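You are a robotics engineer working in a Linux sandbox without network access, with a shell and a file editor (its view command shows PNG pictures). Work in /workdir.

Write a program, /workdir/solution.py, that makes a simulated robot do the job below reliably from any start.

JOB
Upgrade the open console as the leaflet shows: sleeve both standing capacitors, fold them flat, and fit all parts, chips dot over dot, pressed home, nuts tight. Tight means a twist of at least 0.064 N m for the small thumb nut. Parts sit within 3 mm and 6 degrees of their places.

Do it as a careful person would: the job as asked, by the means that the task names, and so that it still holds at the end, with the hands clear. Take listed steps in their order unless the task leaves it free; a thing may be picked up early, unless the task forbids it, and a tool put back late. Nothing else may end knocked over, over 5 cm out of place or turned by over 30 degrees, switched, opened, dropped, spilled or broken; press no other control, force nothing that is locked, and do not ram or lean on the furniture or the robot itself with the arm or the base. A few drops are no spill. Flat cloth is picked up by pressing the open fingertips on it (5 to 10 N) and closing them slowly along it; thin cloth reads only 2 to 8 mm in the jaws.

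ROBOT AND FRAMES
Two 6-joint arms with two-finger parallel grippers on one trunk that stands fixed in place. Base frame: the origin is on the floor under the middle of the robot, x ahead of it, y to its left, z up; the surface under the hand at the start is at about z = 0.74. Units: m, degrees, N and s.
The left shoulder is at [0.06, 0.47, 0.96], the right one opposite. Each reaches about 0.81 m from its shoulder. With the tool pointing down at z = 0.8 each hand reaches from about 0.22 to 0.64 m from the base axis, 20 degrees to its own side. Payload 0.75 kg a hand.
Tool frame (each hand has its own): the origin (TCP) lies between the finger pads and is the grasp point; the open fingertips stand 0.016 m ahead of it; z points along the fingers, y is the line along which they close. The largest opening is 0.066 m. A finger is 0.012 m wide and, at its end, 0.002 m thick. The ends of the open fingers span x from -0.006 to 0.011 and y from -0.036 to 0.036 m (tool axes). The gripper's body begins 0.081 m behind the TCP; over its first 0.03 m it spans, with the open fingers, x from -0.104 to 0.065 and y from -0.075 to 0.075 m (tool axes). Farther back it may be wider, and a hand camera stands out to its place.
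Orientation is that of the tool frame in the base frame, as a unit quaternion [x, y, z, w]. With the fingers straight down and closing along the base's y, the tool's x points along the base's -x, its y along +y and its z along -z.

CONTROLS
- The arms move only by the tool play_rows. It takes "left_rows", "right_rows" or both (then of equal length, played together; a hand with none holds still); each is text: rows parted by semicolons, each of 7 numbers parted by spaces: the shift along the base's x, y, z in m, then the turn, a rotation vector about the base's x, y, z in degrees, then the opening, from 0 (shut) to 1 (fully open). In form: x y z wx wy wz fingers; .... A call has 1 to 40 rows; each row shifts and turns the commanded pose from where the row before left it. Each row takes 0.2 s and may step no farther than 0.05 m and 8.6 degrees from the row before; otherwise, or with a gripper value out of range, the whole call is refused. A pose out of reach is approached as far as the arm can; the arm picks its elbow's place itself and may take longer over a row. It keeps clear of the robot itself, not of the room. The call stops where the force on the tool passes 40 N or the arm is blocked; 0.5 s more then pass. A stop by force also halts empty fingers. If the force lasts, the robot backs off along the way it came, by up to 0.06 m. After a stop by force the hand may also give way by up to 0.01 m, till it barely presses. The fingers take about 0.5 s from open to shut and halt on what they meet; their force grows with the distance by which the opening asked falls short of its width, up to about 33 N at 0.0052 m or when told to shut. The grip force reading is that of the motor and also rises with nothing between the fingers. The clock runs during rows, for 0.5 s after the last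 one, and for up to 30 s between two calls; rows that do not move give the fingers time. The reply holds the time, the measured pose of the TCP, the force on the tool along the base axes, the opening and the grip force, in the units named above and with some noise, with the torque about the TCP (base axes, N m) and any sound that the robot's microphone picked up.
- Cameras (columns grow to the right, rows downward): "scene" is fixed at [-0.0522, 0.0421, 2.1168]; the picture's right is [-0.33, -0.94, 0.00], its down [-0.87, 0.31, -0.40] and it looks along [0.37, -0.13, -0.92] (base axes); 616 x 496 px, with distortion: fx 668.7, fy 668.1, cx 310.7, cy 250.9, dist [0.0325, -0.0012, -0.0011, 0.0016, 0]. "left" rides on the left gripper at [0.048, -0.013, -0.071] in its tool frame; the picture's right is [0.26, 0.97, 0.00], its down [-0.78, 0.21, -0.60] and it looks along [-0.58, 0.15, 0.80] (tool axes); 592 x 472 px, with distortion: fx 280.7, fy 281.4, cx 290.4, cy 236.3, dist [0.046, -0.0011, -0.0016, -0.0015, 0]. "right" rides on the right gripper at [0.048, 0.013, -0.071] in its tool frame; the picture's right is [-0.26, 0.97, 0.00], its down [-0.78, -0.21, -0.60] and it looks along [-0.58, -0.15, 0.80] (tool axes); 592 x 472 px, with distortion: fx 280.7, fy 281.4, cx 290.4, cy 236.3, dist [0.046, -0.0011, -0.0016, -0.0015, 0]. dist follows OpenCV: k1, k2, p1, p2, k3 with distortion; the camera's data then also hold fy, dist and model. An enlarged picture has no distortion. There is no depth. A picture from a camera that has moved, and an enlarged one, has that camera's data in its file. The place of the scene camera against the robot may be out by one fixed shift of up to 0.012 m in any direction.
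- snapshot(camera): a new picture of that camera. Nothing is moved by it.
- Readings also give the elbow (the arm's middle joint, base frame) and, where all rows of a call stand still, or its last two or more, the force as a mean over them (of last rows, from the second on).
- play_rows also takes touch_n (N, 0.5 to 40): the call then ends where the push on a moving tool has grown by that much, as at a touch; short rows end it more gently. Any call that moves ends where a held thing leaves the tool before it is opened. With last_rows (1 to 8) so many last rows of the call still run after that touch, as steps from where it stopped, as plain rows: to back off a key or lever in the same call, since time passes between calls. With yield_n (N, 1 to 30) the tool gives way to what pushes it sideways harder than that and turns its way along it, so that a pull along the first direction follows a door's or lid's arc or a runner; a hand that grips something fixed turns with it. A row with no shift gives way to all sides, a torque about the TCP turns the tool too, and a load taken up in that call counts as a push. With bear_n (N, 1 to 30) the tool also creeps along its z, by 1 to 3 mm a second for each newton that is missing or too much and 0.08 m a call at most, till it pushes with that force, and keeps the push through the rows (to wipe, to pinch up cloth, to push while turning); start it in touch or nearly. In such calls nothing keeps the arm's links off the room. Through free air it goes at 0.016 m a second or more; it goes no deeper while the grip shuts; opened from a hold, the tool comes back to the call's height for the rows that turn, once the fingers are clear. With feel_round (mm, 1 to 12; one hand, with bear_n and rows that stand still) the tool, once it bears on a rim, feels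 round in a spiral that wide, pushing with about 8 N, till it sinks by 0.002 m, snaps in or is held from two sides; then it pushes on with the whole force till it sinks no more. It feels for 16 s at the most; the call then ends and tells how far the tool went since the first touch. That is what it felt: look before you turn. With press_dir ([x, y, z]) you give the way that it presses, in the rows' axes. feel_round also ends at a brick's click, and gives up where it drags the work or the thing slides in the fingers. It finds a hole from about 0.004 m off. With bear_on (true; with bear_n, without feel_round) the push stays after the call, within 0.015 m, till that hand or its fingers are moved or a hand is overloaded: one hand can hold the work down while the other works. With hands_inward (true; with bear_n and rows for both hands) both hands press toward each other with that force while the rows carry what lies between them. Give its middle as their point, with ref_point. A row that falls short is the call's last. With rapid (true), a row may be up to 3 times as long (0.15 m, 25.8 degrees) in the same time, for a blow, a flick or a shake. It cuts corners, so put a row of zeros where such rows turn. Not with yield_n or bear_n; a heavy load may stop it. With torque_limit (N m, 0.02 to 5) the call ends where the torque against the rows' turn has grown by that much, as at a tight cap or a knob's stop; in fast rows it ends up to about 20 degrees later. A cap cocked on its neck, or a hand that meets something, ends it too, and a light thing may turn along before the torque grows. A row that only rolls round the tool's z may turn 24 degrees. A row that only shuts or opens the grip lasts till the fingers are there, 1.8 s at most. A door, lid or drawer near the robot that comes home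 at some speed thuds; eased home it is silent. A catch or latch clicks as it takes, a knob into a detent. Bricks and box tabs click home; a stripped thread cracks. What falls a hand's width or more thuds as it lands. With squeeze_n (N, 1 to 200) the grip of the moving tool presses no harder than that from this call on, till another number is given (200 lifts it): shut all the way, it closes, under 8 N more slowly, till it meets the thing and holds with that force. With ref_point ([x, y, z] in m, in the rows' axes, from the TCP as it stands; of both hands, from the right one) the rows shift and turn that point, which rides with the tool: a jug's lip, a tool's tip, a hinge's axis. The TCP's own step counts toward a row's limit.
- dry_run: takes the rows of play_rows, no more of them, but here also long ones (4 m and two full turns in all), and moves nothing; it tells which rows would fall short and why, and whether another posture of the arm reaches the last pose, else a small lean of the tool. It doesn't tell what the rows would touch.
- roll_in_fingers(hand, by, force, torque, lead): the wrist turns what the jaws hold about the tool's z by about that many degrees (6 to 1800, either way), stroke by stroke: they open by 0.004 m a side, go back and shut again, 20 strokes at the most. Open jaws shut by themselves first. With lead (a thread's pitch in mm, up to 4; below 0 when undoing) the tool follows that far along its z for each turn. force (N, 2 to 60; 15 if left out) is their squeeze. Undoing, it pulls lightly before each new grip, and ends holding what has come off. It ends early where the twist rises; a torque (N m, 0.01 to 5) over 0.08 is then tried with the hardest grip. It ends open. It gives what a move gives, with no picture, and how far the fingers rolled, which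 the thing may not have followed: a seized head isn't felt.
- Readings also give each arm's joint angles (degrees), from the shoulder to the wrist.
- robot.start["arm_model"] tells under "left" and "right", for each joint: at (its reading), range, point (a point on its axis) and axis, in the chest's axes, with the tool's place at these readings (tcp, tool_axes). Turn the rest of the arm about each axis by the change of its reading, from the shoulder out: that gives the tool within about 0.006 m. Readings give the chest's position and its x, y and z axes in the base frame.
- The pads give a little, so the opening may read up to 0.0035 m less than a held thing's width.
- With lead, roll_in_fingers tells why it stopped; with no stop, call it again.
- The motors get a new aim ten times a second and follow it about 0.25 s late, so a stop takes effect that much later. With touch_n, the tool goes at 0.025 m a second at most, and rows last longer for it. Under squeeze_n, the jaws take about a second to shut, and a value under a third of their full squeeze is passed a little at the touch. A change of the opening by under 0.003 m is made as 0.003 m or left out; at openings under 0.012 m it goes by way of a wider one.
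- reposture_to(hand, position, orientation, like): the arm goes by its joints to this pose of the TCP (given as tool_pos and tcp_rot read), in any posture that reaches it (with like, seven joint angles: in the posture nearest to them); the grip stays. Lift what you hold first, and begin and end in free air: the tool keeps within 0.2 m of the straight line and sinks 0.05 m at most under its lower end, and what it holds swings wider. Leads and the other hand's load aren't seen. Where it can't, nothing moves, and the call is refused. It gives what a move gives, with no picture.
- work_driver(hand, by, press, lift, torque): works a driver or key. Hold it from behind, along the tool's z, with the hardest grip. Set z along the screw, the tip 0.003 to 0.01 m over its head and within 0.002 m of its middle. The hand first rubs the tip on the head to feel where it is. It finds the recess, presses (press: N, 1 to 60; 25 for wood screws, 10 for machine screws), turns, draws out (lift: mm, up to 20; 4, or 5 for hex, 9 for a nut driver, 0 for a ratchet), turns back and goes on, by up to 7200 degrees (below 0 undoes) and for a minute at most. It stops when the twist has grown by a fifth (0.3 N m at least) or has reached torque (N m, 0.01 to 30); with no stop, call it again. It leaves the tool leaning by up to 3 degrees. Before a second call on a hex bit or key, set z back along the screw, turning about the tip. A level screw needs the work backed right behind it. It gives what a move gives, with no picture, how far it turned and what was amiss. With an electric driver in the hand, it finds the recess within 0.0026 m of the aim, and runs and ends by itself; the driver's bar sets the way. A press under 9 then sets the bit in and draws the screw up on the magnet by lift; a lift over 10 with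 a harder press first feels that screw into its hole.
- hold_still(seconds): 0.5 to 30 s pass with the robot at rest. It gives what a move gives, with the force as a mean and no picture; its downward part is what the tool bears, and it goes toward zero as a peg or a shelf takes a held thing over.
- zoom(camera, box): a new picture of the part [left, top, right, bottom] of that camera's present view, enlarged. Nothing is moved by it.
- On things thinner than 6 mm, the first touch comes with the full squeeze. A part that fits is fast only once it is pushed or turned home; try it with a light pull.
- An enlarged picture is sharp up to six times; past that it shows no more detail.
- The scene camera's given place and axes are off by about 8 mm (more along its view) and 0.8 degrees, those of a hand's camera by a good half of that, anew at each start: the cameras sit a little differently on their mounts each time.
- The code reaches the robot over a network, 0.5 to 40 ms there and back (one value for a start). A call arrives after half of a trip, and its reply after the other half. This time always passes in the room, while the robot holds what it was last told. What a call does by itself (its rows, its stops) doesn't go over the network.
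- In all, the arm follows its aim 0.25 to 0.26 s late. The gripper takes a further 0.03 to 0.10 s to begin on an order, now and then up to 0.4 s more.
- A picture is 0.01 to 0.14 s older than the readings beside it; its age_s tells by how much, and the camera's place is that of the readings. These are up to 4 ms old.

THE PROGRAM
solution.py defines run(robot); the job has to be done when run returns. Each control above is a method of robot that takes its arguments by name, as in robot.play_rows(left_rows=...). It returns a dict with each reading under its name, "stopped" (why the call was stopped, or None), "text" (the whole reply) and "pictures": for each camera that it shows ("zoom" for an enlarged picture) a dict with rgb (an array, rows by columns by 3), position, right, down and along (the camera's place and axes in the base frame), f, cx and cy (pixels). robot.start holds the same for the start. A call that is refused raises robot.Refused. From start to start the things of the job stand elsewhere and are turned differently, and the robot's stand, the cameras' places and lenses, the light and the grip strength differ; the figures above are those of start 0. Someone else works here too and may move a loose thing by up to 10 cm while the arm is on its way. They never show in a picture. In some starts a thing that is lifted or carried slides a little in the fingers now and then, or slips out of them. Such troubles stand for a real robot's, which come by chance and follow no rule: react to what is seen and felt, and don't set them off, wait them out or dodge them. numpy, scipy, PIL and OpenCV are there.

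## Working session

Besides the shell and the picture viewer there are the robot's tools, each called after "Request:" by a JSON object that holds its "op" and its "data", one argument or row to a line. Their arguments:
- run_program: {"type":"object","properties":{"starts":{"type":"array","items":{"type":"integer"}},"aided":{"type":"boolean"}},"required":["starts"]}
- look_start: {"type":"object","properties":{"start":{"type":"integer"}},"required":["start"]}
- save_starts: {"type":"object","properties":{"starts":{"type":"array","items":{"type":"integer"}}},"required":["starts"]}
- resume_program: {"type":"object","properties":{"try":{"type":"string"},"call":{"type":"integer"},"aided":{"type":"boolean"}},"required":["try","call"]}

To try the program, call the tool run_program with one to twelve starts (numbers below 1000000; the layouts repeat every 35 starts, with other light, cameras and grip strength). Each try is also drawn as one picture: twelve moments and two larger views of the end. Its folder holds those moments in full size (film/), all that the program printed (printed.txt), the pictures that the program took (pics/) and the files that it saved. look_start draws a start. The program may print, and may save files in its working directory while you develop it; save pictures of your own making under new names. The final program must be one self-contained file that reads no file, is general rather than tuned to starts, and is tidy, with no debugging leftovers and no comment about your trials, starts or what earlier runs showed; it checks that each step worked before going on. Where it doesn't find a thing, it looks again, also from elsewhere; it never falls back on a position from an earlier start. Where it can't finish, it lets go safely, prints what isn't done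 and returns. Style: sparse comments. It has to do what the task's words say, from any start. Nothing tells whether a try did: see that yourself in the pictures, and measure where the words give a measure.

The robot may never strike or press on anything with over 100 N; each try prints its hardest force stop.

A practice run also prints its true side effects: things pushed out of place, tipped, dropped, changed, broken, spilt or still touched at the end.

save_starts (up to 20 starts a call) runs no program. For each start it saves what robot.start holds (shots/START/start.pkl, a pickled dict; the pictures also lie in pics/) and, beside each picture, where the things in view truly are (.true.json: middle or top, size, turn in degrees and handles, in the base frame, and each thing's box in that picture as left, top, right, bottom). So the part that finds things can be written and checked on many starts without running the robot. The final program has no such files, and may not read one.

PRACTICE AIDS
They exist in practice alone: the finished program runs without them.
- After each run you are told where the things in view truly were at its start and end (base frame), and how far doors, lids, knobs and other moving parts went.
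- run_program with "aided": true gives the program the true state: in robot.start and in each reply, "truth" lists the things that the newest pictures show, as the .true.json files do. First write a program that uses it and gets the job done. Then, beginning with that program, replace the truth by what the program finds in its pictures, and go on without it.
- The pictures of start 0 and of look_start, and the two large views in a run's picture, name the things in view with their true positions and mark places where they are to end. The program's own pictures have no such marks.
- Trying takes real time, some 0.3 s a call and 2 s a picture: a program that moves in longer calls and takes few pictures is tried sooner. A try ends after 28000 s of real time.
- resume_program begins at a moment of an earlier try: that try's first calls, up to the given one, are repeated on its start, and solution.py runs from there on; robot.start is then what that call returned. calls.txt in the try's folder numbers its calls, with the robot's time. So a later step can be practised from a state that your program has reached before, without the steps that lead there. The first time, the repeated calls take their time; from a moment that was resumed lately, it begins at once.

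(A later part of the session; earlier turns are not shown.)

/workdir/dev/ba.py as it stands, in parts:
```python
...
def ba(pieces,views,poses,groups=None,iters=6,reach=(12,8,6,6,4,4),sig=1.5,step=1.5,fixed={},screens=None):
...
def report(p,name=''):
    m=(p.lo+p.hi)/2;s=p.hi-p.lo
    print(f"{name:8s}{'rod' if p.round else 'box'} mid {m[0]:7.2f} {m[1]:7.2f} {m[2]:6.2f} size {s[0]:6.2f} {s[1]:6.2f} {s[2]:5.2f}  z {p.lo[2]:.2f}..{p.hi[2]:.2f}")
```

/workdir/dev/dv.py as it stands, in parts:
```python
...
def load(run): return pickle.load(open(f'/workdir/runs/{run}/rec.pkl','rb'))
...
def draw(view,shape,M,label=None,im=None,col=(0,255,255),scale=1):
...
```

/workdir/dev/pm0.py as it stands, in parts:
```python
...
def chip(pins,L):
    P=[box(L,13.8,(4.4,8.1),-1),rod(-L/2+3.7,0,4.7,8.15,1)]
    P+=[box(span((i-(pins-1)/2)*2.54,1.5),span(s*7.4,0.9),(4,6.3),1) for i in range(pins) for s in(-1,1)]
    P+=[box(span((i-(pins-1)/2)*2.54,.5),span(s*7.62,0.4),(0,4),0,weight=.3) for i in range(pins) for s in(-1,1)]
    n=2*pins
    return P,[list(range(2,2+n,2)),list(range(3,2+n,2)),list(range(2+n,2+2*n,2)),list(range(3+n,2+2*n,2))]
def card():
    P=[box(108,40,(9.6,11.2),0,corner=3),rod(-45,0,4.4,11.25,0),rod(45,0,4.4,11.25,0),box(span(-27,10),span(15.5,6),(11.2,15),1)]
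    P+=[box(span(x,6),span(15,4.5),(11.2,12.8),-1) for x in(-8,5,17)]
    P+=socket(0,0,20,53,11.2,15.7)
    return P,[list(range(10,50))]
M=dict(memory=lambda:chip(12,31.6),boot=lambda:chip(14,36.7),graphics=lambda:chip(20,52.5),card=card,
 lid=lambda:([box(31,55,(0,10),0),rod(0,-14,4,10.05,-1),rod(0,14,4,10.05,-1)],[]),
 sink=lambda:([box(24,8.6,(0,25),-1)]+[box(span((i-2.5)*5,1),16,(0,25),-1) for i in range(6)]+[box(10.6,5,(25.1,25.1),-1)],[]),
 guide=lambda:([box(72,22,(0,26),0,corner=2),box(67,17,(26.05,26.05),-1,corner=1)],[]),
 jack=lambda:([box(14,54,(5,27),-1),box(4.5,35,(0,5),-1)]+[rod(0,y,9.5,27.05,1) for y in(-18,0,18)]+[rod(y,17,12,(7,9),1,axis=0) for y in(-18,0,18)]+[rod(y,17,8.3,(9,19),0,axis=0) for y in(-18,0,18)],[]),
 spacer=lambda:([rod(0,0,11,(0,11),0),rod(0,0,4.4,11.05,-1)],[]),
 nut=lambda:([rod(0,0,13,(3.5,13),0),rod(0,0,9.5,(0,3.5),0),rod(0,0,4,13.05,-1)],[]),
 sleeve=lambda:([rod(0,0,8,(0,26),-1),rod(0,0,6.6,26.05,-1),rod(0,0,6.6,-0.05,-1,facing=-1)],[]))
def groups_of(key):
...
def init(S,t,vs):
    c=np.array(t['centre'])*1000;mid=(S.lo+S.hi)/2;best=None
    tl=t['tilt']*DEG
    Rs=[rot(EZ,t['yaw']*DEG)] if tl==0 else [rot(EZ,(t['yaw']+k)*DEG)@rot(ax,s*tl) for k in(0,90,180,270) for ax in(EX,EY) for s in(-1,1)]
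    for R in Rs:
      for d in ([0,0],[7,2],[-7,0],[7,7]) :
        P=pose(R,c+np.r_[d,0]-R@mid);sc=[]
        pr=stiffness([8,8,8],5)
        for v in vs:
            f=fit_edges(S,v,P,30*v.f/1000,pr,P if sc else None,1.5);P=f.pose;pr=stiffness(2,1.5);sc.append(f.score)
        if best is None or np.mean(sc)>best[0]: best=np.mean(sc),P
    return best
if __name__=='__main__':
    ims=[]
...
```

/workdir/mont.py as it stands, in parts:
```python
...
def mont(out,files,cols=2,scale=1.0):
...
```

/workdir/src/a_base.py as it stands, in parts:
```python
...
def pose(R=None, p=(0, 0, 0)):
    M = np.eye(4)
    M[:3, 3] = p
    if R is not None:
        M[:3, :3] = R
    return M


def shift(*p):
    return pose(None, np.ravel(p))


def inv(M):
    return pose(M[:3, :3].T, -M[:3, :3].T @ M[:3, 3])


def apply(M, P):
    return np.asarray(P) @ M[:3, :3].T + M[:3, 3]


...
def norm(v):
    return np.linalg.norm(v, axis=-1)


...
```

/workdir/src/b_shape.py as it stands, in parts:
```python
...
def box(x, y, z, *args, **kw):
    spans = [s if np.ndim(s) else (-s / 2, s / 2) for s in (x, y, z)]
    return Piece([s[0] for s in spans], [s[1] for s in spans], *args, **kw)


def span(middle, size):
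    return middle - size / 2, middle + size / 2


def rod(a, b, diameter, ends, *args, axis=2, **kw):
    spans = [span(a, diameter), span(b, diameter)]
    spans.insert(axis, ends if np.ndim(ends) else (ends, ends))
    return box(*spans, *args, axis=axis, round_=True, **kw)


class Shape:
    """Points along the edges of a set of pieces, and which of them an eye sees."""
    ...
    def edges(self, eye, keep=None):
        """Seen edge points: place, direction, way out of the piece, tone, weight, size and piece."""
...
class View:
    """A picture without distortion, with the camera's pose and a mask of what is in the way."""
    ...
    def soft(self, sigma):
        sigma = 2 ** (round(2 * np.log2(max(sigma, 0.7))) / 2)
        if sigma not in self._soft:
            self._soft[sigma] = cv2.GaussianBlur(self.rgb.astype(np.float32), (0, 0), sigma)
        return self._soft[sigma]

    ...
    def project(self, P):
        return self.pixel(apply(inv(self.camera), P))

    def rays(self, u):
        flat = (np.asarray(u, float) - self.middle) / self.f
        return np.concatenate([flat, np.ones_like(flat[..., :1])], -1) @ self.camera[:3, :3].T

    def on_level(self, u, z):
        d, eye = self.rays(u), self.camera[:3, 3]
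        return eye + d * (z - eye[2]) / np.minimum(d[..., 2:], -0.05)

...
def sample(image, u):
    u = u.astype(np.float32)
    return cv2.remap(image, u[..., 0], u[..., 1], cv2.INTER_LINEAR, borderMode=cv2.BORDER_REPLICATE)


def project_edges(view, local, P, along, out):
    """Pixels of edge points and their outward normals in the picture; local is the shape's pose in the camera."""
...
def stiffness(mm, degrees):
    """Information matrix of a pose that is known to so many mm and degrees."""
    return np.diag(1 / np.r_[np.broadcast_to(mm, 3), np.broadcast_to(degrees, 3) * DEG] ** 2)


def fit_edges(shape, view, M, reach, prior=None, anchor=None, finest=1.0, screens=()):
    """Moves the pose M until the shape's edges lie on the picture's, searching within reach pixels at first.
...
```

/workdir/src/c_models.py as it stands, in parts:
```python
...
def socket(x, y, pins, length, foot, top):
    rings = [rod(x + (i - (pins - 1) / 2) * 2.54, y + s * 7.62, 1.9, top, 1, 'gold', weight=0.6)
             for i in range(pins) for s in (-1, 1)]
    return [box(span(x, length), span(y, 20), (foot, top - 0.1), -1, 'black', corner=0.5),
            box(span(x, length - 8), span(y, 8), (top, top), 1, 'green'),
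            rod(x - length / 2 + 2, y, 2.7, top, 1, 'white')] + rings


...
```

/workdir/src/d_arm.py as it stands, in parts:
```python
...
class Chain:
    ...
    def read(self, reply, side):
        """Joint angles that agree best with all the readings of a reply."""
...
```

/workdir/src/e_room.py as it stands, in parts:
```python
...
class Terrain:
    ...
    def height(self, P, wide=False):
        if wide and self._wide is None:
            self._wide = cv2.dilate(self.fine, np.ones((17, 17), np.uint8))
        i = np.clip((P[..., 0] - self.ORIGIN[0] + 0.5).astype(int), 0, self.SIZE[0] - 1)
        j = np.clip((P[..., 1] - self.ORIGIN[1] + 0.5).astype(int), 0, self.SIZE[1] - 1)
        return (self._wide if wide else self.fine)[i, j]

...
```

View /workdir/tmp/a.png

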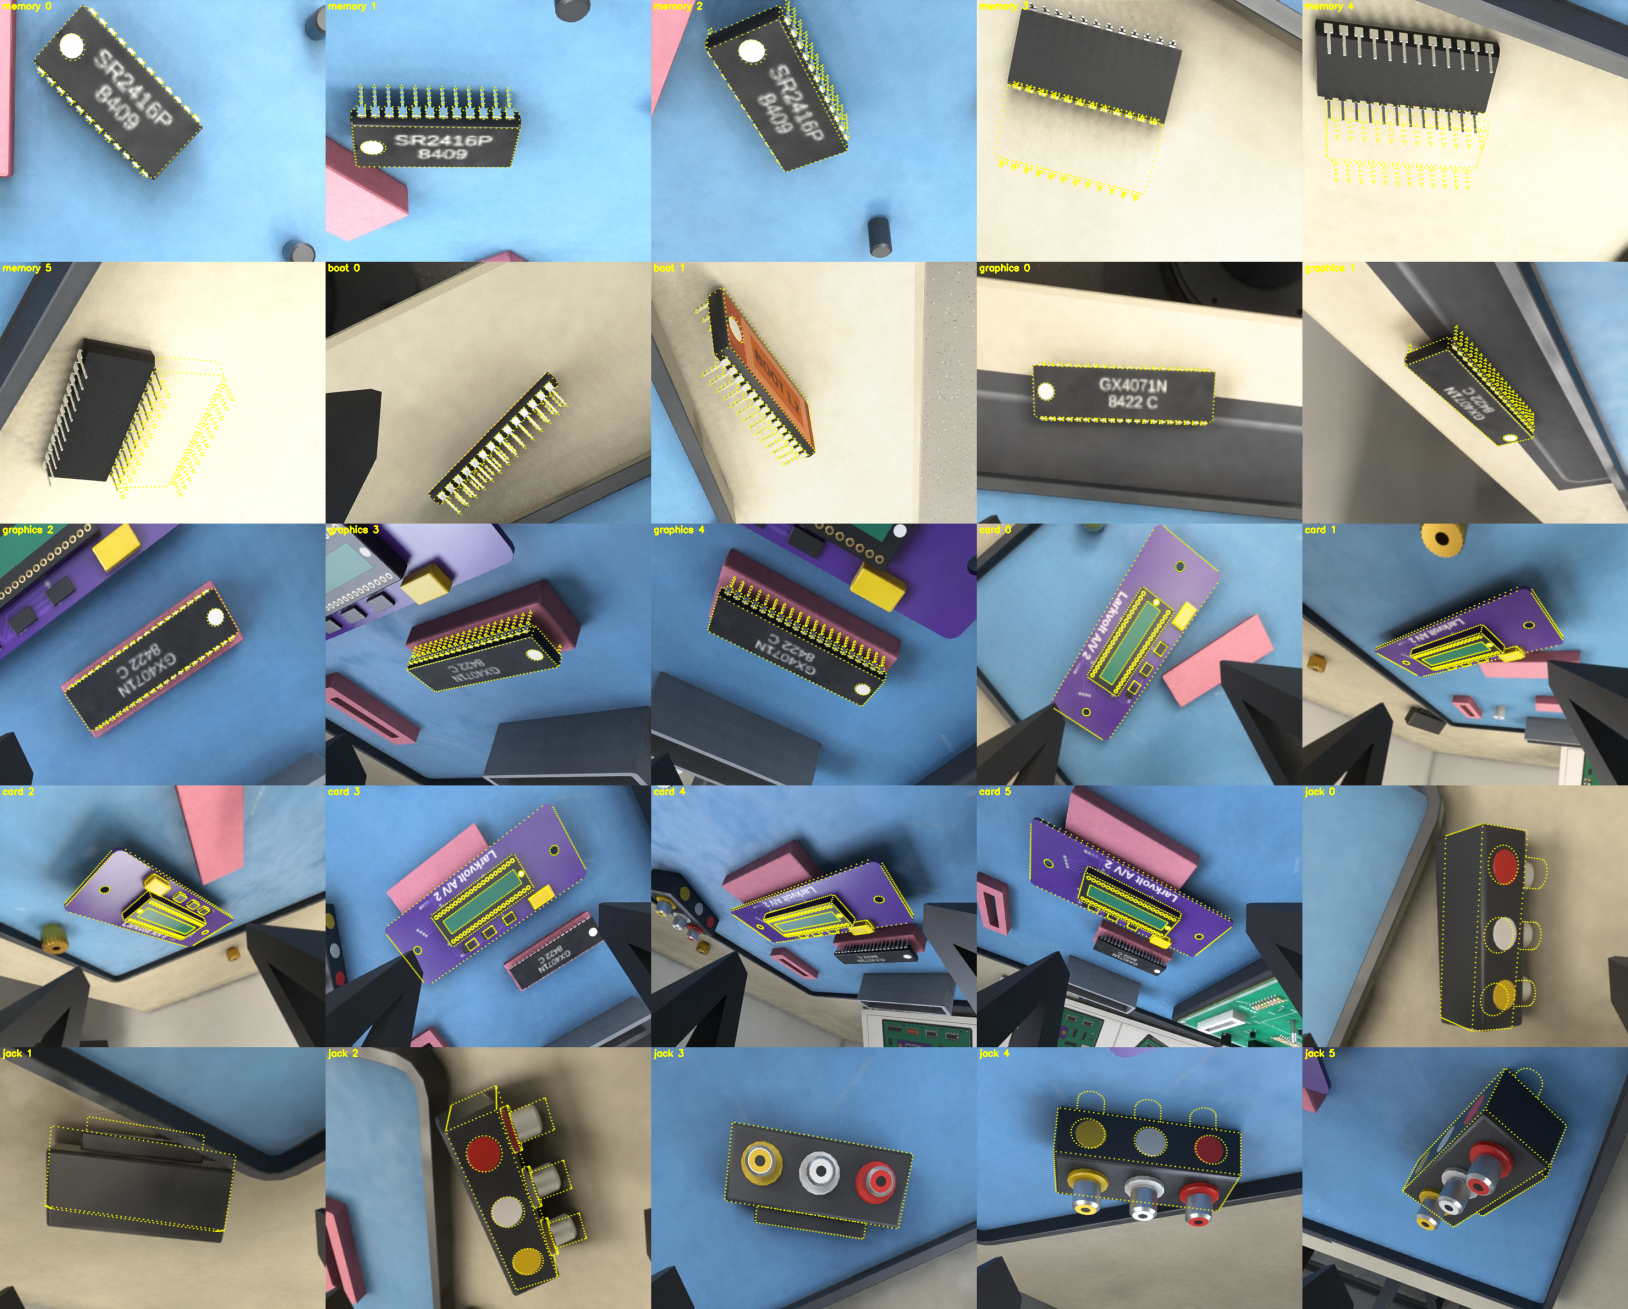

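```bash
cd /workdir/dev; python3 - <<'E'
s=open('pm0.py').read()
s=s.replace("(4,6.3),1) for","(4,6.3),0,weight=.3) for").replace("(0,4),0,weight=.3)","(0,4),0,weight=.1)")
s=s.replace("    for R in Rs:\n","    if 'jack' in t['name'] and tl: Rs=[R for R in Rs if (R[2,0]>.9 if t['tilt']==90 else R[2,0]<-.3)]\n    for R in Rs:\n")
s=s.replace("[[0,0],[7,2],[-7,0],[7,7]]","x").replace("([0,0],[7,2],[-7,0],[7,7])","([0,0],[7,2],[-7,0],[7,7],[9,-4],[4,9])")
s=s[:s.index("if __name__")]+'''
FIX=dict(memory={2:[0,1],3:[0,1]},boot={},graphics={},card={0:[0,1,2,3]},lid={0:[0,1,2,4]},sink={0:[0,1,2],1:[4]},guide={0:[0,1,2,3]},jack={0:[0,1,2,4]},spacer={0:[0,1,2,3]},nut={0:[0,1,2,3]},sleeve={0:[0,1,2,5]})
if __name__=='__main__':
    ims=[]
    for key in sys.argv[1:]:
        P,G=M[key]();S=Shape(P,1.0);VS=[];PS=[];gi=[]
        for j,(t,*vs) in enumerate(groups_of(key)):
            sc,X=init(S,t,vs)
            for v in vs: VS.append(v);PS.append(fit_edges(S,v,X,14,stiffness(2,1.5)).pose);gi.append(j)
        import io,contextlib
        fx=FIX[key] if key not in('memory','boot','graphics') else {0:[0,1,2]}
        with contextlib.redirect_stdout(io.StringIO()) as o: gr=ba(P,VS,PS,G,iters=8,reach=(24,18,12,8,6,6,4,4),step=1.0,fixed=fx)
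        print('==',key,o.getvalue().split('\\n')[-2])
        num=den=0
        for a in range(len(VS)):
            for b in range(a):
                if gi[a]==gi[b]:
                    num+=norm(VS[a].camera[:3,3]-VS[b].camera[:3,3]);den+=norm((inv(PS[a])@VS[a].camera)[:3,3]-(inv(PS[b])@VS[b].camera)[:3,3])
        print('scale',round(num/max(den,1e-9),4),'z',[round(X[2,3],1) for X in PS])
        for g in sorted(gr): report(P[g[0]],str(g[0]))
        S=Shape(P,1.0)
        ims+=[draw(v,S,X,f'{key} {k}') for k,(v,X) in enumerate(zip(VS,PS))]
    mont('/workdir/tmp/a.png',ims,6,0.42)
'''
open('pm0.py','w').write(s)
E
(OMP_NUM_THREADS=1 python3 pm0.py memory boot graphics card > ../tmp/o1.txt; cp ../tmp/a.png ../tmp/a1.png) & sleep 1; OMP_NUM_THREADS=1 python3 pm0.py jack lid sink guide spacer nut sleeve > ../tmp/o2.txt; cp ../tmp/a.png ../tmp/a2.png; wait; cat ../tmp/o1.txt ../tmp/o2.txt
```

```text
== memory it 7 score 0.747 0.58
scale 1.0215 z [np.float64(745.3), np.float64(744.9), np.float64(742.6), np.float64(749.0), np.float64(748.1), np.float64(747.4)]
0       box mid    0.00   -0.00   6.25 size  32.01  13.94  3.30  z 4.60..7.90
1       rod mid  -12.49    0.12   8.11 size   4.47   4.47  0.00  z 8.11..8.11
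2       box mid  -13.86   -7.08   5.73 size   1.32   0.20  3.21  z 4.12..7.33
3       box mid  -13.92    7.31   5.34 size   1.53   0.26  1.48  z 4.60..6.08
26      box mid  -14.10   -7.66   2.00 size   0.20   0.20  4.00  z -0.00..4.00
27      box mid  -13.85    7.37   2.00 size   0.30   0.23  4.00  z -0.00..4.00
== boot it 7 score 0.713 0.67
scale 1.0305 z [np.float64(747.5), np.float64(748.1)]
0       box mid   -0.00   -0.00   6.25 size  36.99  14.58  3.40  z 4.55..7.95
1       rod mid  -14.41   -0.36   8.45 size   5.41   5.41  0.00  z 8.45..8.45
2       box mid  -16.51   -7.40   5.15 size   1.50   0.90  2.30  z 4.00..6.30
3       box mid  -16.49    8.09   5.49 size   1.54   0.20  1.74  z 4.62..6.36
30      box mid  -16.64   -7.72   2.00 size   0.24   0.20  4.00  z 0.00..4.00
31      box mid  -16.48    7.98   2.00 size   0.29   0.20  4.00  z -0.00..4.00
== graphics it 7 score 0.787 0.73
scale 0.9924 z [np.float64(739.3), np.float64(737.5), np.float64(752.0), np.float64(752.6), np.float64(753.1)]
0       box mid    0.00    0.00   6.25 size  52.48  14.12  1.93  z 5.28..7.22
1       rod mid  -22.79   -0.01   7.42 size   4.53   4.53  0.00  z 7.42..7.42
2       box mid  -24.13   -7.59   5.73 size   1.50   0.20  0.20  z 5.63..5.83
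3       box mid  -24.39    6.55   5.15 size   0.20   1.33  2.30  z 4.00..6.30
42      box mid  -24.05   -7.57   2.80 size   0.89   0.20  5.36  z 0.12..5.48
43      box mid  -24.56    7.11   2.00 size   0.37   0.29  4.00  z -0.00..4.00
== card it 7 score 0.775 0.67
scale 1.0026 z [np.float64(746.7), np.float64(746.2), np.float64(747.1), np.float64(746.7), np.float64(746.9), np.float64(746.8)]
0       box mid   -0.00    0.00  10.40 size 108.00  39.98  0.20  z 10.30..10.50
1       rod mid  -44.99   -0.02  10.48 size   4.65   4.65  0.00  z 10.48..10.48
2       rod mid   44.88   -0.12  10.68 size   4.54   4.54  0.00  z 10.68..10.68
3       box mid  -27.94   15.39  13.78 size  11.87   6.95  0.20  z 13.68..13.88
4       box mid   -8.08   15.20  11.31 size   7.80   4.57  1.12  z 10.75..11.87
5       box mid    5.91   13.82  11.32 size   7.80   7.24  1.03  z 10.80..11.83
6       box mid   19.81   13.76  11.46 size   7.96   7.21  0.98  z 10.97..11.95
7       box mid   -0.18   -0.09  12.73 size  52.83  19.99  4.02  z 10.72..14.74
8       box mid    0.01   -0.11  15.03 size  45.37   8.03  0.00  z 15.03..15.03
9       rod mid  -24.66   -0.06  14.95 size   2.73   2.73  0.00  z 14.95..14.95
10      rod mid  -24.15   -7.72  14.96 size   2.03   2.03  0.00  z 14.96..14.96
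== jack it 7 score 0.637 0.21
scale 1.0786 z [np.float64(739.3), np.float64(736.1), np.float64(740.1), np.float64(752.2), np.float64(752.5), np.float64(752.0)]
0       box mid   -0.00   -0.00  16.00 size  15.53  54.00 21.84  z 5.08..26.92
1       box mid    0.52    0.05   2.56 size   4.12  35.95  5.11  z 0.00..5.11
2       rod mid    0.09  -17.17  27.22 size   8.88   8.88  0.00  z 27.22..27.22
3       rod mid    0.09    0.02  27.20 size   8.89   8.89  0.00  z 27.20..27.20
4       rod mid    0.09   17.18  27.22 size   8.88   8.88  0.00  z 27.22..27.22
5       rod mid    9.13  -17.16  17.02 size   1.36  11.98 11.98  z 11.03..23.00
6       rod mid    9.14   -0.05  17.03 size   1.37  12.02 12.02  z 11.02..23.04
7       rod mid    9.11   17.11  17.03 size   1.42  12.02 12.02  z 11.02..23.04
8       rod mid   13.84  -17.14  17.28 size   7.65   7.58  7.58  z 13.49..21.07
9       rod mid   13.05    0.02  17.04 size   9.08   7.94  7.94  z 13.08..21.01
10      rod mid   12.82   17.18  17.03 size   9.41   8.02  8.02  z 13.02..21.04
== lid it 7 score 0.557 0.45
scale 1.0181 z [np.float64(734.8), np.float64(748.1), np.float64(740.6)]
0       box mid    0.00    0.00   5.00 size  32.05  55.00 10.73  z -0.36..10.36
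1       rod mid   -0.47  -15.80  11.86 size   4.36   4.36  0.00  z 11.86..11.86
2       rod mid   -0.48   13.05  11.65 size   4.31   4.31  0.00  z 11.65..11.65
== sink it 7 score 0.603 0.54
scale 0.9939 z [np.float64(742.0), np.float64(744.2), np.float64(743.7)]
0       box mid    0.00   -0.00  12.50 size  25.58   9.00 25.33  z -0.17..25.17
1       box mid  -12.72   -0.00  12.34 size   0.20  16.00 26.12  z -0.72..25.40
2       box mid   -7.61    0.04  11.99 size   0.20  16.02 25.14  z -0.57..24.56
3       box mid   -2.62    0.04  12.08 size   0.20  16.05 25.14  z -0.49..24.65
4       box mid    2.46    0.04  12.17 size   0.20  16.06 25.13  z -0.39..24.74
5       box mid    7.37    0.04  12.60 size   0.20  15.99 26.02  z -0.41..25.61
6       box mid   12.51   -0.04  12.23 size   0.20  16.08 25.31  z -0.42..24.88
7       box mid    0.44    0.02  25.07 size  10.60   4.96  0.00  z 25.07..25.07
== guide it 7 score 0.889 0.83
scale 1.0011 z [np.float64(744.9), np.float64(745.1), np.float64(744.9), np.float64(745.2), np.float64(744.8), np.float64(745.2)]
0       box mid   -0.00   -0.00  13.00 size  72.00  22.08 26.00  z 0.00..26.00
1       box mid    0.02    0.02  25.95 size  66.85  16.83  0.00  z 25.95..25.95
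== spacer it 7 score 0.796 0.67
scale 1.0017 z [np.float64(746.2), np.float64(745.0), np.float64(744.9), np.float64(746.3), np.float64(745.7), np.float64(745.7), np.float64(745.5), np.float64(745.0), np.float64(745.3)]
0       rod mid   -0.00    0.00   5.50 size  11.00  11.00 11.46  z -0.23..11.23
1       rod mid    0.01   -0.00  11.23 size   4.60   4.60  0.00  z 11.23..11.23
== nut it 7 score 0.59 0.52
scale 0.9831 z [np.float64(744.2), np.float64(749.1), np.float64(748.7), np.float64(737.3), np.float64(743.9), np.float64(743.5), np.float64(743.0), np.float64(749.4), np.float64(748.9)]
0       rod mid   -0.00    0.00   8.25 size  13.00  13.00  8.97  z 3.76..12.74
1       rod mid   -0.01   -0.03   2.27 size   9.42   9.42  3.24  z 0.65..3.89
2       rod mid    0.01   -0.02  12.90 size   4.34   4.34  0.00  z 12.90..12.90
== sleeve it 7 score 0.522 0.06
scale 1.0848 z [np.float64(748.4), np.float64(745.9), np.float64(749.5), np.float64(748.6), np.float64(764.1), np.float64(746.6), np.float64(746.5)]
0       rod mid   -0.00    0.00  13.00 size   8.46   8.46 26.00  z -0.00..26.00
1       rod mid   -0.28    0.31  26.08 size   7.69   7.69  0.00  z 26.08..26.08
2       rod mid    0.34   -0.35   0.60 size   8.49   8.49  0.00  z 0.60..0.60
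```

View /workdir/tmp/a2.png

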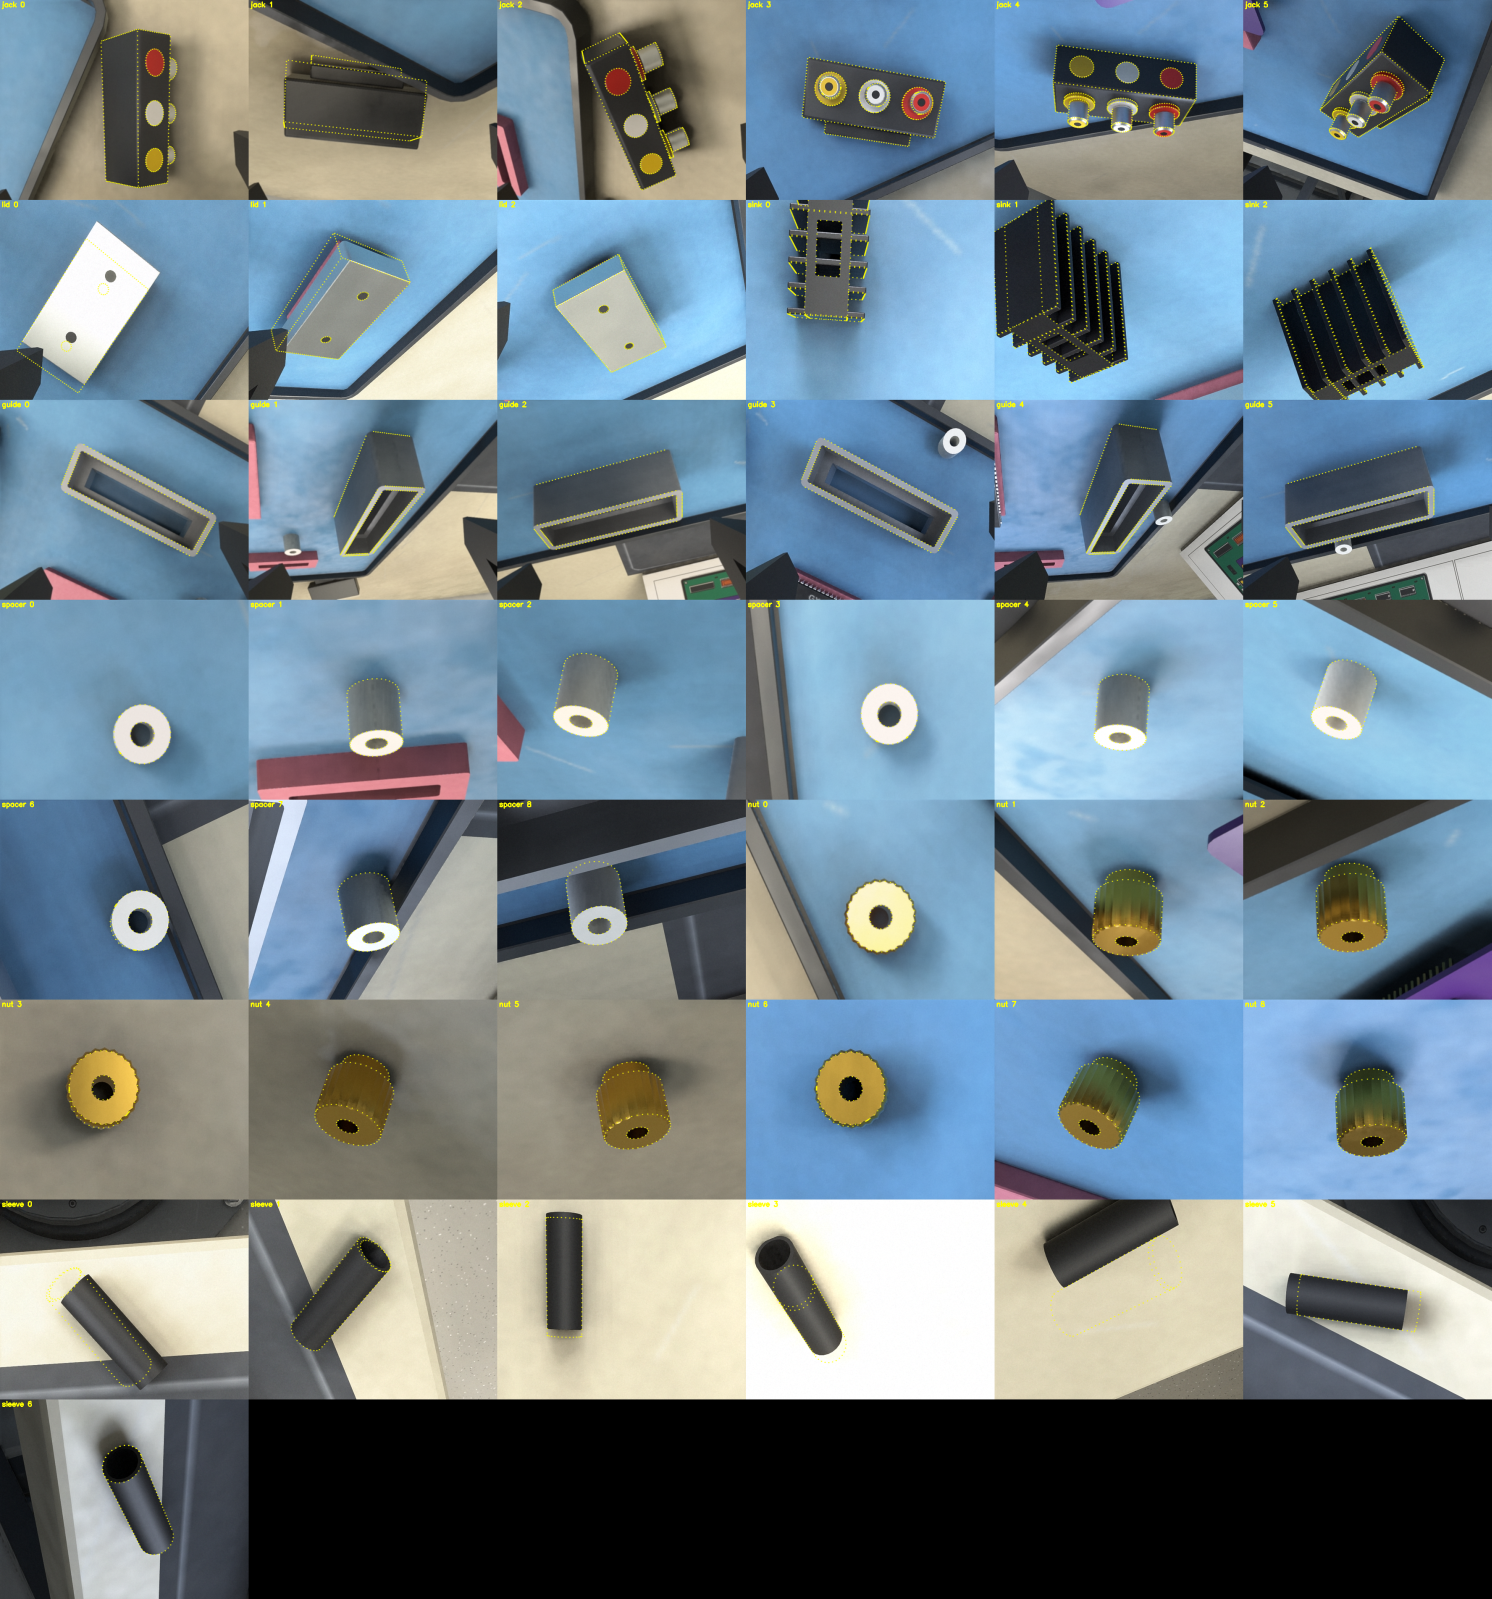

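```bash
cd /workdir; cat >> src/b_shape.py <<'E'


class Matcher:
    """Slides outlines over a coarse map of a picture's steps in colour."""

    WAYS = 16

    def __init__(self, view, stride):
        self.view, self.stride = view, max(stride, 1.0)
        h, w = view.blocked.shape
        grid = np.stack(np.meshgrid(np.arange(w / self.stride), np.arange(h / self.stride)), -1) * self.stride
        image = sample(view.soft(0.6 * self.stride), grid)
        mean = cv2.blur(image, (3, 3))
        scale = 0.7 * mean + 0.3 * mean.mean(2, keepdims=True) + 14
        gx, gy = (cv2.Sobel(image, cv2.CV_32F, *d, ksize=3, scale=0.25) / scale for d in ((1, 0), (0, 1)))
        xx, xy, yy = np.mean(gx * gx, 2), np.mean(gx * gy, 2), np.mean(gy * gy, 2)
        free = view.free(grid)
        maps = np.zeros((3, self.WAYS) + free.shape, np.float32)
        for k in range(self.WAYS):
            c, s = np.cos(2 * np.pi * k / self.WAYS), np.sin(2 * np.pi * k / self.WAYS)
            square = c * c * xx + 2 * c * s * xy + s * s * yy
            step = square / (square + 0.1 ** 2) * (square / (xx + yy + 1e-9)) ** 2
            falls = (c * gx + s * gy).sum(2) < 0
            for tone, fits in enumerate((~falls, True, falls)):
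                maps[tone, k] = np.where(free, step * np.where(fits, 1, 0.2), 0.25)
        self.pad = 60
        self.maps = np.pad(maps, ((0, 0), (0, 0), (self.pad,) * 2, (self.pad,) * 2), constant_values=0.2)

    def match(self, shape, M, radius, level=True):
        """The best place for the shape within radius of M, and its score; level keeps its height."""
        view = self.view
        local = inv(view.camera) @ M
        P, along, out, tone, weight, size, _ = shape.edges(inv(local)[:3, 3])
        c, u, n = project_edges(view, local, P, along, out)
        middle = apply(M, (shape.lo + shape.hi) / 2)
        depth = max(apply(inv(view.camera), middle)[2], 10)
        use = size * view.f / depth > 1.5 * self.stride
        r = int(np.clip(radius * view.f / depth / self.stride, 1, self.pad // 2 - 1))
        if use.sum() < 6:
            return 0.0, M
        h, w = self.maps.shape[2:]
        at = np.clip(np.round(u[use] / self.stride).astype(int) + self.pad, r, [w - 1 - r, h - 1 - r])
        way = np.round(np.arctan2(n[use, 1], n[use, 0]) / (2 * np.pi) * self.WAYS).astype(int) % self.WAYS
        first = (((tone[use] + 1) * self.WAYS + way) * h + at[:, 1]) * w + at[:, 0]
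        dy, dx = np.mgrid[-r:r + 1, -r:r + 1].reshape(2, -1)
        score = weight[use] @ self.maps.ravel()[first[:, None] + dy * w + dx] / weight[use].sum()
        k = np.argmax(score * (1 - 0.1 * (dx * dx + dy * dy) / r ** 2))
        u = view.project(middle) + self.stride * np.array([dx[k], dy[k]])
        there = view.on_level(u, middle[2]) if level else view.camera[:3, 3] + depth * view.rays(u)
        return score[k], shift(there - middle) @ M
E
cd dev; python3 - <<'E'
s=open('pm0.py').read()
a=s.index("      for d in (");b=s.index("        if best is None")
s=s[:a]+'''        P=pose(R,c-R@mid);sc=[]
        pr=stiffness([3,3,3],3)
        for v in vs:
            P=Matcher(v,.7*v.f/150).match(S,P,14 if not sc else 5)[1]
            f=fit_edges(S,v,P,1.5*v.f/150,pr,None,1.5);P=f.pose;pr=stiffness(1.5,1.);sc.append(f.score)
'''+s[b:]
s=s.replace("PS.append(fit_edges(S,v,X,14,stiffness(2,1.5)).pose)","PS.append(fit_edges(S,v,Matcher(v,.6*v.f/150).match(S,X,4)[1],9,stiffness(2,1.5)).pose)")
s=s.replace("reach=(24,18,12,8,6,6,4,4)","reach=(6,6,5,5,4,4,3,3)")
s=s.replace("box(L,13.8,(4.4,8.1),-1),rod(-L/2+3.7,0,4.7,8.15,1)","box(L,14,(4.5,8),-1),rod(-L/2+3.5,0,4.5,8.15,1)").replace("chip(12,31.6)","chip(12,32)").replace("chip(14,36.7)","chip(14,37.1)")
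s=s.replace("span(s*7.4,0.9),(4,6.3)","span(s*7.4,0.8),(4.2,6.3)")
s=s.replace("(9.6,11.2),0,corner=3),rod(-45,0,4.4,11.25,0),rod(45,0,4.4,11.25,0),box(span(-27,10),span(15.5,6),(11.2,15),1)","(10,11.6),0,corner=3),rod(-45,0,4.6,11.65,0),rod(45,0,4.6,11.65,0),box(span(-28,12),span(15.4,6.5),(11.6,15),1)")
s=s.replace("box(span(x,6),span(15,4.5),(11.2,12.8),-1) for x in(-8,5,17)","box(span(x,7.8),span(14,6),(11.6,13),-1) for x in(-8,6,20)").replace("socket(0,0,20,53,11.2,15.7)","socket(0,0,20,53,11.6,16)")
s=s.replace("box(14,54,(5,27),-1),box(4.5,35,(0,5),-1)]+[rod(0,y,9.5,27.05,1) for y in(-18,0,18)]+[rod(y,17,12,(7,9),1,axis=0) for y in(-18,0,18)]+[rod(y,17,8.3,(9,19),0,axis=0) for y in(-18,0,18)]","box(16,54,(5,27),-1),box(4.5,36,(0,5),-1)]+[rod(0,y,8.9,27.15,1) for y in(-17.15,0,17.15)]+[rod(y,17,12,(8,9.8),1,axis=0) for y in(-17.15,0,17.15)]+[rod(y,17,8,(9.8,17.6),0,axis=0) for y in(-17.15,0,17.15)]")
s=s.replace("rod(0,0,8,(0,26),-1),rod(0,0,6.6,26.05,-1),rod(0,0,6.6,-0.05,-1,facing=-1)","rod(0,0,8.2,(0,26),-1),rod(0,0,6.6,26.05,-1),rod(0,0,6.6,-0.05,-1,facing=-1)")
s=s.replace("[round(X[2,3],1) for X in PS]","np.array([X[2,3] for X in PS]).round(1)").replace("box(24,8.6,(0,25),-1)","box(24.5,9,(0,25),-1)")
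open('pm0.py','w').write(s)
E
(OMP_NUM_THREADS=1 python3 pm0.py memory boot graphics card > ../tmp/o1.txt; cp ../tmp/a.png ../tmp/a1.png) & sleep 1; OMP_NUM_THREADS=1 python3 pm0.py jack lid sink sleeve > ../tmp/o2.txt; cp ../tmp/a.png ../tmp/a2.png; wait; cat ../tmp/o1.txt ../tmp/o2.txt
```

```text
== memory it 7 score 0.783 0.63
scale 1.0165 z [745.  744.7 742.3 748.4 747.9 746.6]
0       box mid    0.00   -0.00   6.25 size  32.08  13.97  3.31  z 4.60..7.90
1       rod mid  -12.53    0.09   8.12 size   4.47   4.47  0.00  z 8.12..8.12
2       box mid  -13.98   -7.34   5.51 size   1.35   0.57  1.75  z 4.64..6.39
3       box mid  -13.96    7.56   5.44 size   1.40   0.69  1.81  z 4.53..6.34
26      box mid  -14.04   -7.42   2.00 size   0.44   0.25  4.00  z -0.00..4.00
27      box mid  -13.95    7.85   2.09 size   0.52   0.20  3.91  z 0.14..4.05
== boot it 7 score 0.751 0.71
scale 0.9919 z [748.2 747.7]
0       box mid   -0.00    0.00   6.25 size  37.11  14.66  3.39  z 4.55..7.95
1       rod mid  -14.85   -0.29   7.87 size   4.51   4.51  0.00  z 7.87..7.87
2       box mid  -16.57   -7.79   5.41 size   1.51   0.83  1.50  z 4.67..6.16
3       box mid  -16.51    7.40   5.25 size   1.50   0.80  2.10  z 4.20..6.30
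30      box mid  -16.56   -8.06   2.00 size   0.44   0.20  4.00  z 0.00..4.00
31      box mid  -16.35    7.85   2.00 size   0.47   0.20  4.00  z -0.00..4.00
== graphics it 7 score 0.83 0.73
scale 0.985 z [739.7 738.8 752.4 752.8 752.9]
0       box mid    0.00    0.00   6.25 size  52.34  14.06  3.21  z 4.65..7.85
1       rod mid  -22.73    0.02   8.04 size   4.50   4.50  0.00  z 8.04..8.04
2       box mid  -24.13   -7.49   5.29 size   1.47   0.48  1.98  z 4.30..6.28
3       box mid  -24.18    6.79   5.26 size   0.85   0.50  2.11  z 4.21..6.32
42      box mid  -24.14   -7.58   2.00 size   0.50   0.20  4.00  z 0.00..4.00
43      box mid  -24.09    6.96   2.00 size   0.48   0.27  4.00  z 0.00..4.00
== card it 7 score 0.771 0.67
scale 1.0017 z [746.3 745.8 746.7 746.2 746.5 746.3]
0       box mid    0.00    0.00  10.80 size 108.00  40.00  0.20  z 10.70..10.90
1       rod mid  -45.00   -0.01  10.88 size   4.68   4.68  0.00  z 10.88..10.88
2       rod mid   44.92   -0.12  11.09 size   4.64   4.64  0.00  z 11.09..11.09
3       box mid  -28.09   15.44  12.71 size  11.63   6.84  3.11  z 11.15..14.26
4       box mid   -8.07   13.84  11.62 size   7.83   7.26  1.20  z 11.02..12.22
5       box mid    5.93   13.85  11.68 size   7.82   7.19  1.10  z 11.13..12.23
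6       box mid   19.83   13.75  11.82 size   7.95   7.21  1.05  z 11.29..12.34
7       box mid   -0.17   -0.07  13.18 size  52.84  20.06  4.10  z 11.13..15.23
8       box mid    0.04   -0.10  15.41 size  45.33   8.03  0.00  z 15.41..15.41
9       rod mid  -24.65   -0.05  15.33 size   2.72   2.72  0.00  z 15.33..15.33
10      rod mid  -24.13   -7.71  15.35 size   2.04   2.04  0.00  z 15.35..15.35
== jack it 7 score 0.751 0.64
scale 0.9986 z [739.4 740.5 739.9 752.3 752.5 752.2]
0       box mid   -0.00   -0.00  16.00 size  15.56  54.00 21.73  z 5.14..26.86
1       box mid    0.15    0.04   2.43 size   4.46  36.11  5.09  z -0.12..4.98
2       rod mid    0.07  -17.16  27.17 size   8.89   8.89  0.00  z 27.17..27.17
3       rod mid    0.07    0.03  27.15 size   8.91   8.91  0.00  z 27.15..27.15
4       rod mid    0.06   17.20  27.15 size   8.90   8.90  0.00  z 27.15..27.15
5       rod mid    9.13  -17.08  16.97 size   1.37  12.03 12.03  z 10.95..22.98
6       rod mid    9.15    0.04  16.99 size   1.40  12.04 12.04  z 10.97..23.01
7       rod mid    9.12   17.17  17.00 size   1.42  12.02 12.02  z 10.99..23.01
8       rod mid   13.85  -17.08  17.02 size   7.28   8.16  8.16  z 12.94..21.10
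9       rod mid   13.83    0.08  17.04 size   7.35   8.18  8.18  z 12.95..21.13
10      rod mid   14.10   17.18  17.02 size   6.47   8.20  8.20  z 12.92..21.12
== lid it 7 score 0.661 0.46
scale 0.9756 z [739.  745.7 743.1]
0       box mid    0.00    0.00   5.00 size  31.48  55.00 10.25  z -0.12..10.12
1       rod mid   -0.10  -14.65  10.33 size   4.49   4.49  0.00  z 10.33..10.33
2       rod mid   -0.14   14.52  10.20 size   4.39   4.39  0.00  z 10.20..10.20
== sink it 7 score 0.571 0.4
scale 1.0165 z [742.8 744.6 743.9]
0       box mid   -0.00   -0.00  12.50 size  25.24   8.97 25.28  z -0.14..25.14
1       box mid  -12.14   -0.00  12.43 size   0.99  16.00 25.21  z -0.17..25.04
2       box mid   -7.09   -0.02  12.44 size   1.09  15.94 25.10  z -0.11..24.99
3       box mid   -2.15   -0.01  12.46 size   1.09  15.93 25.12  z -0.10..25.02
4       box mid    2.94    0.00  12.52 size   1.07  15.98 25.07  z -0.02..25.05
5       box mid    7.84    0.00  12.49 size   1.09  15.93 25.07  z -0.04..25.03
6       box mid   12.87    0.02  12.47 size   1.03  15.98 25.08  z -0.07..25.01
7       box mid    0.48    0.01  25.14 size  10.65   4.98  0.00  z 25.14..25.14
== sleeve it 7 score 0.909 0.84
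scale 0.9986 z [744.5 744.8 744.7 744.5 744.4 744.9 744.8]
0       rod mid   -0.00   -0.00  13.00 size   8.57   8.57 26.00  z 0.00..26.00
1       rod mid    0.00    0.00  26.02 size   6.93   6.93  0.00  z 26.02..26.02
2       rod mid    0.00    0.00  -0.05 size   6.60   6.60  0.00  z -0.05..-0.05
```

```bash
cd /workdir/dev; cat > t9.py <<'E'
from pm0 import *
P,G=M['lid']();S=Shape(P,1.0);ims=[]
for t,*vs in groups_of('lid'):
    X=pose(rot(EZ,-np.pi/2),[520+7,245+2,752])
    for v in vs: ims.append(draw(v,S,X))
D=[d for d in pickle.load(open('/workdir/tmp/parts.pkl','rb')) if 'lid' in d['thing']['name']]
for d in D[:3]:
    v=View(d['pic'],d['cam']);t=d['thing'];X=pose(rot(EZ,t['yaw']*DEG),np.array(t['centre'])*1000-[0,0,5])
    X=Matcher(v,3).match(S,X,10)[1];f=fit_edges(S,v,X,8);print(f.score,f.pose[:3,3]);ims.append(draw(v,S,f.pose))
mont('/workdir/tmp/a.png',ims,3,.8)
E
python3 t9.py
```

```text
0.7931402998663145 [521.37 194.77 744.35]
0.5528834797673249 [519.99 193.17 745.23]
0.6171145654059251 [516.4  247.72 742.95]
```

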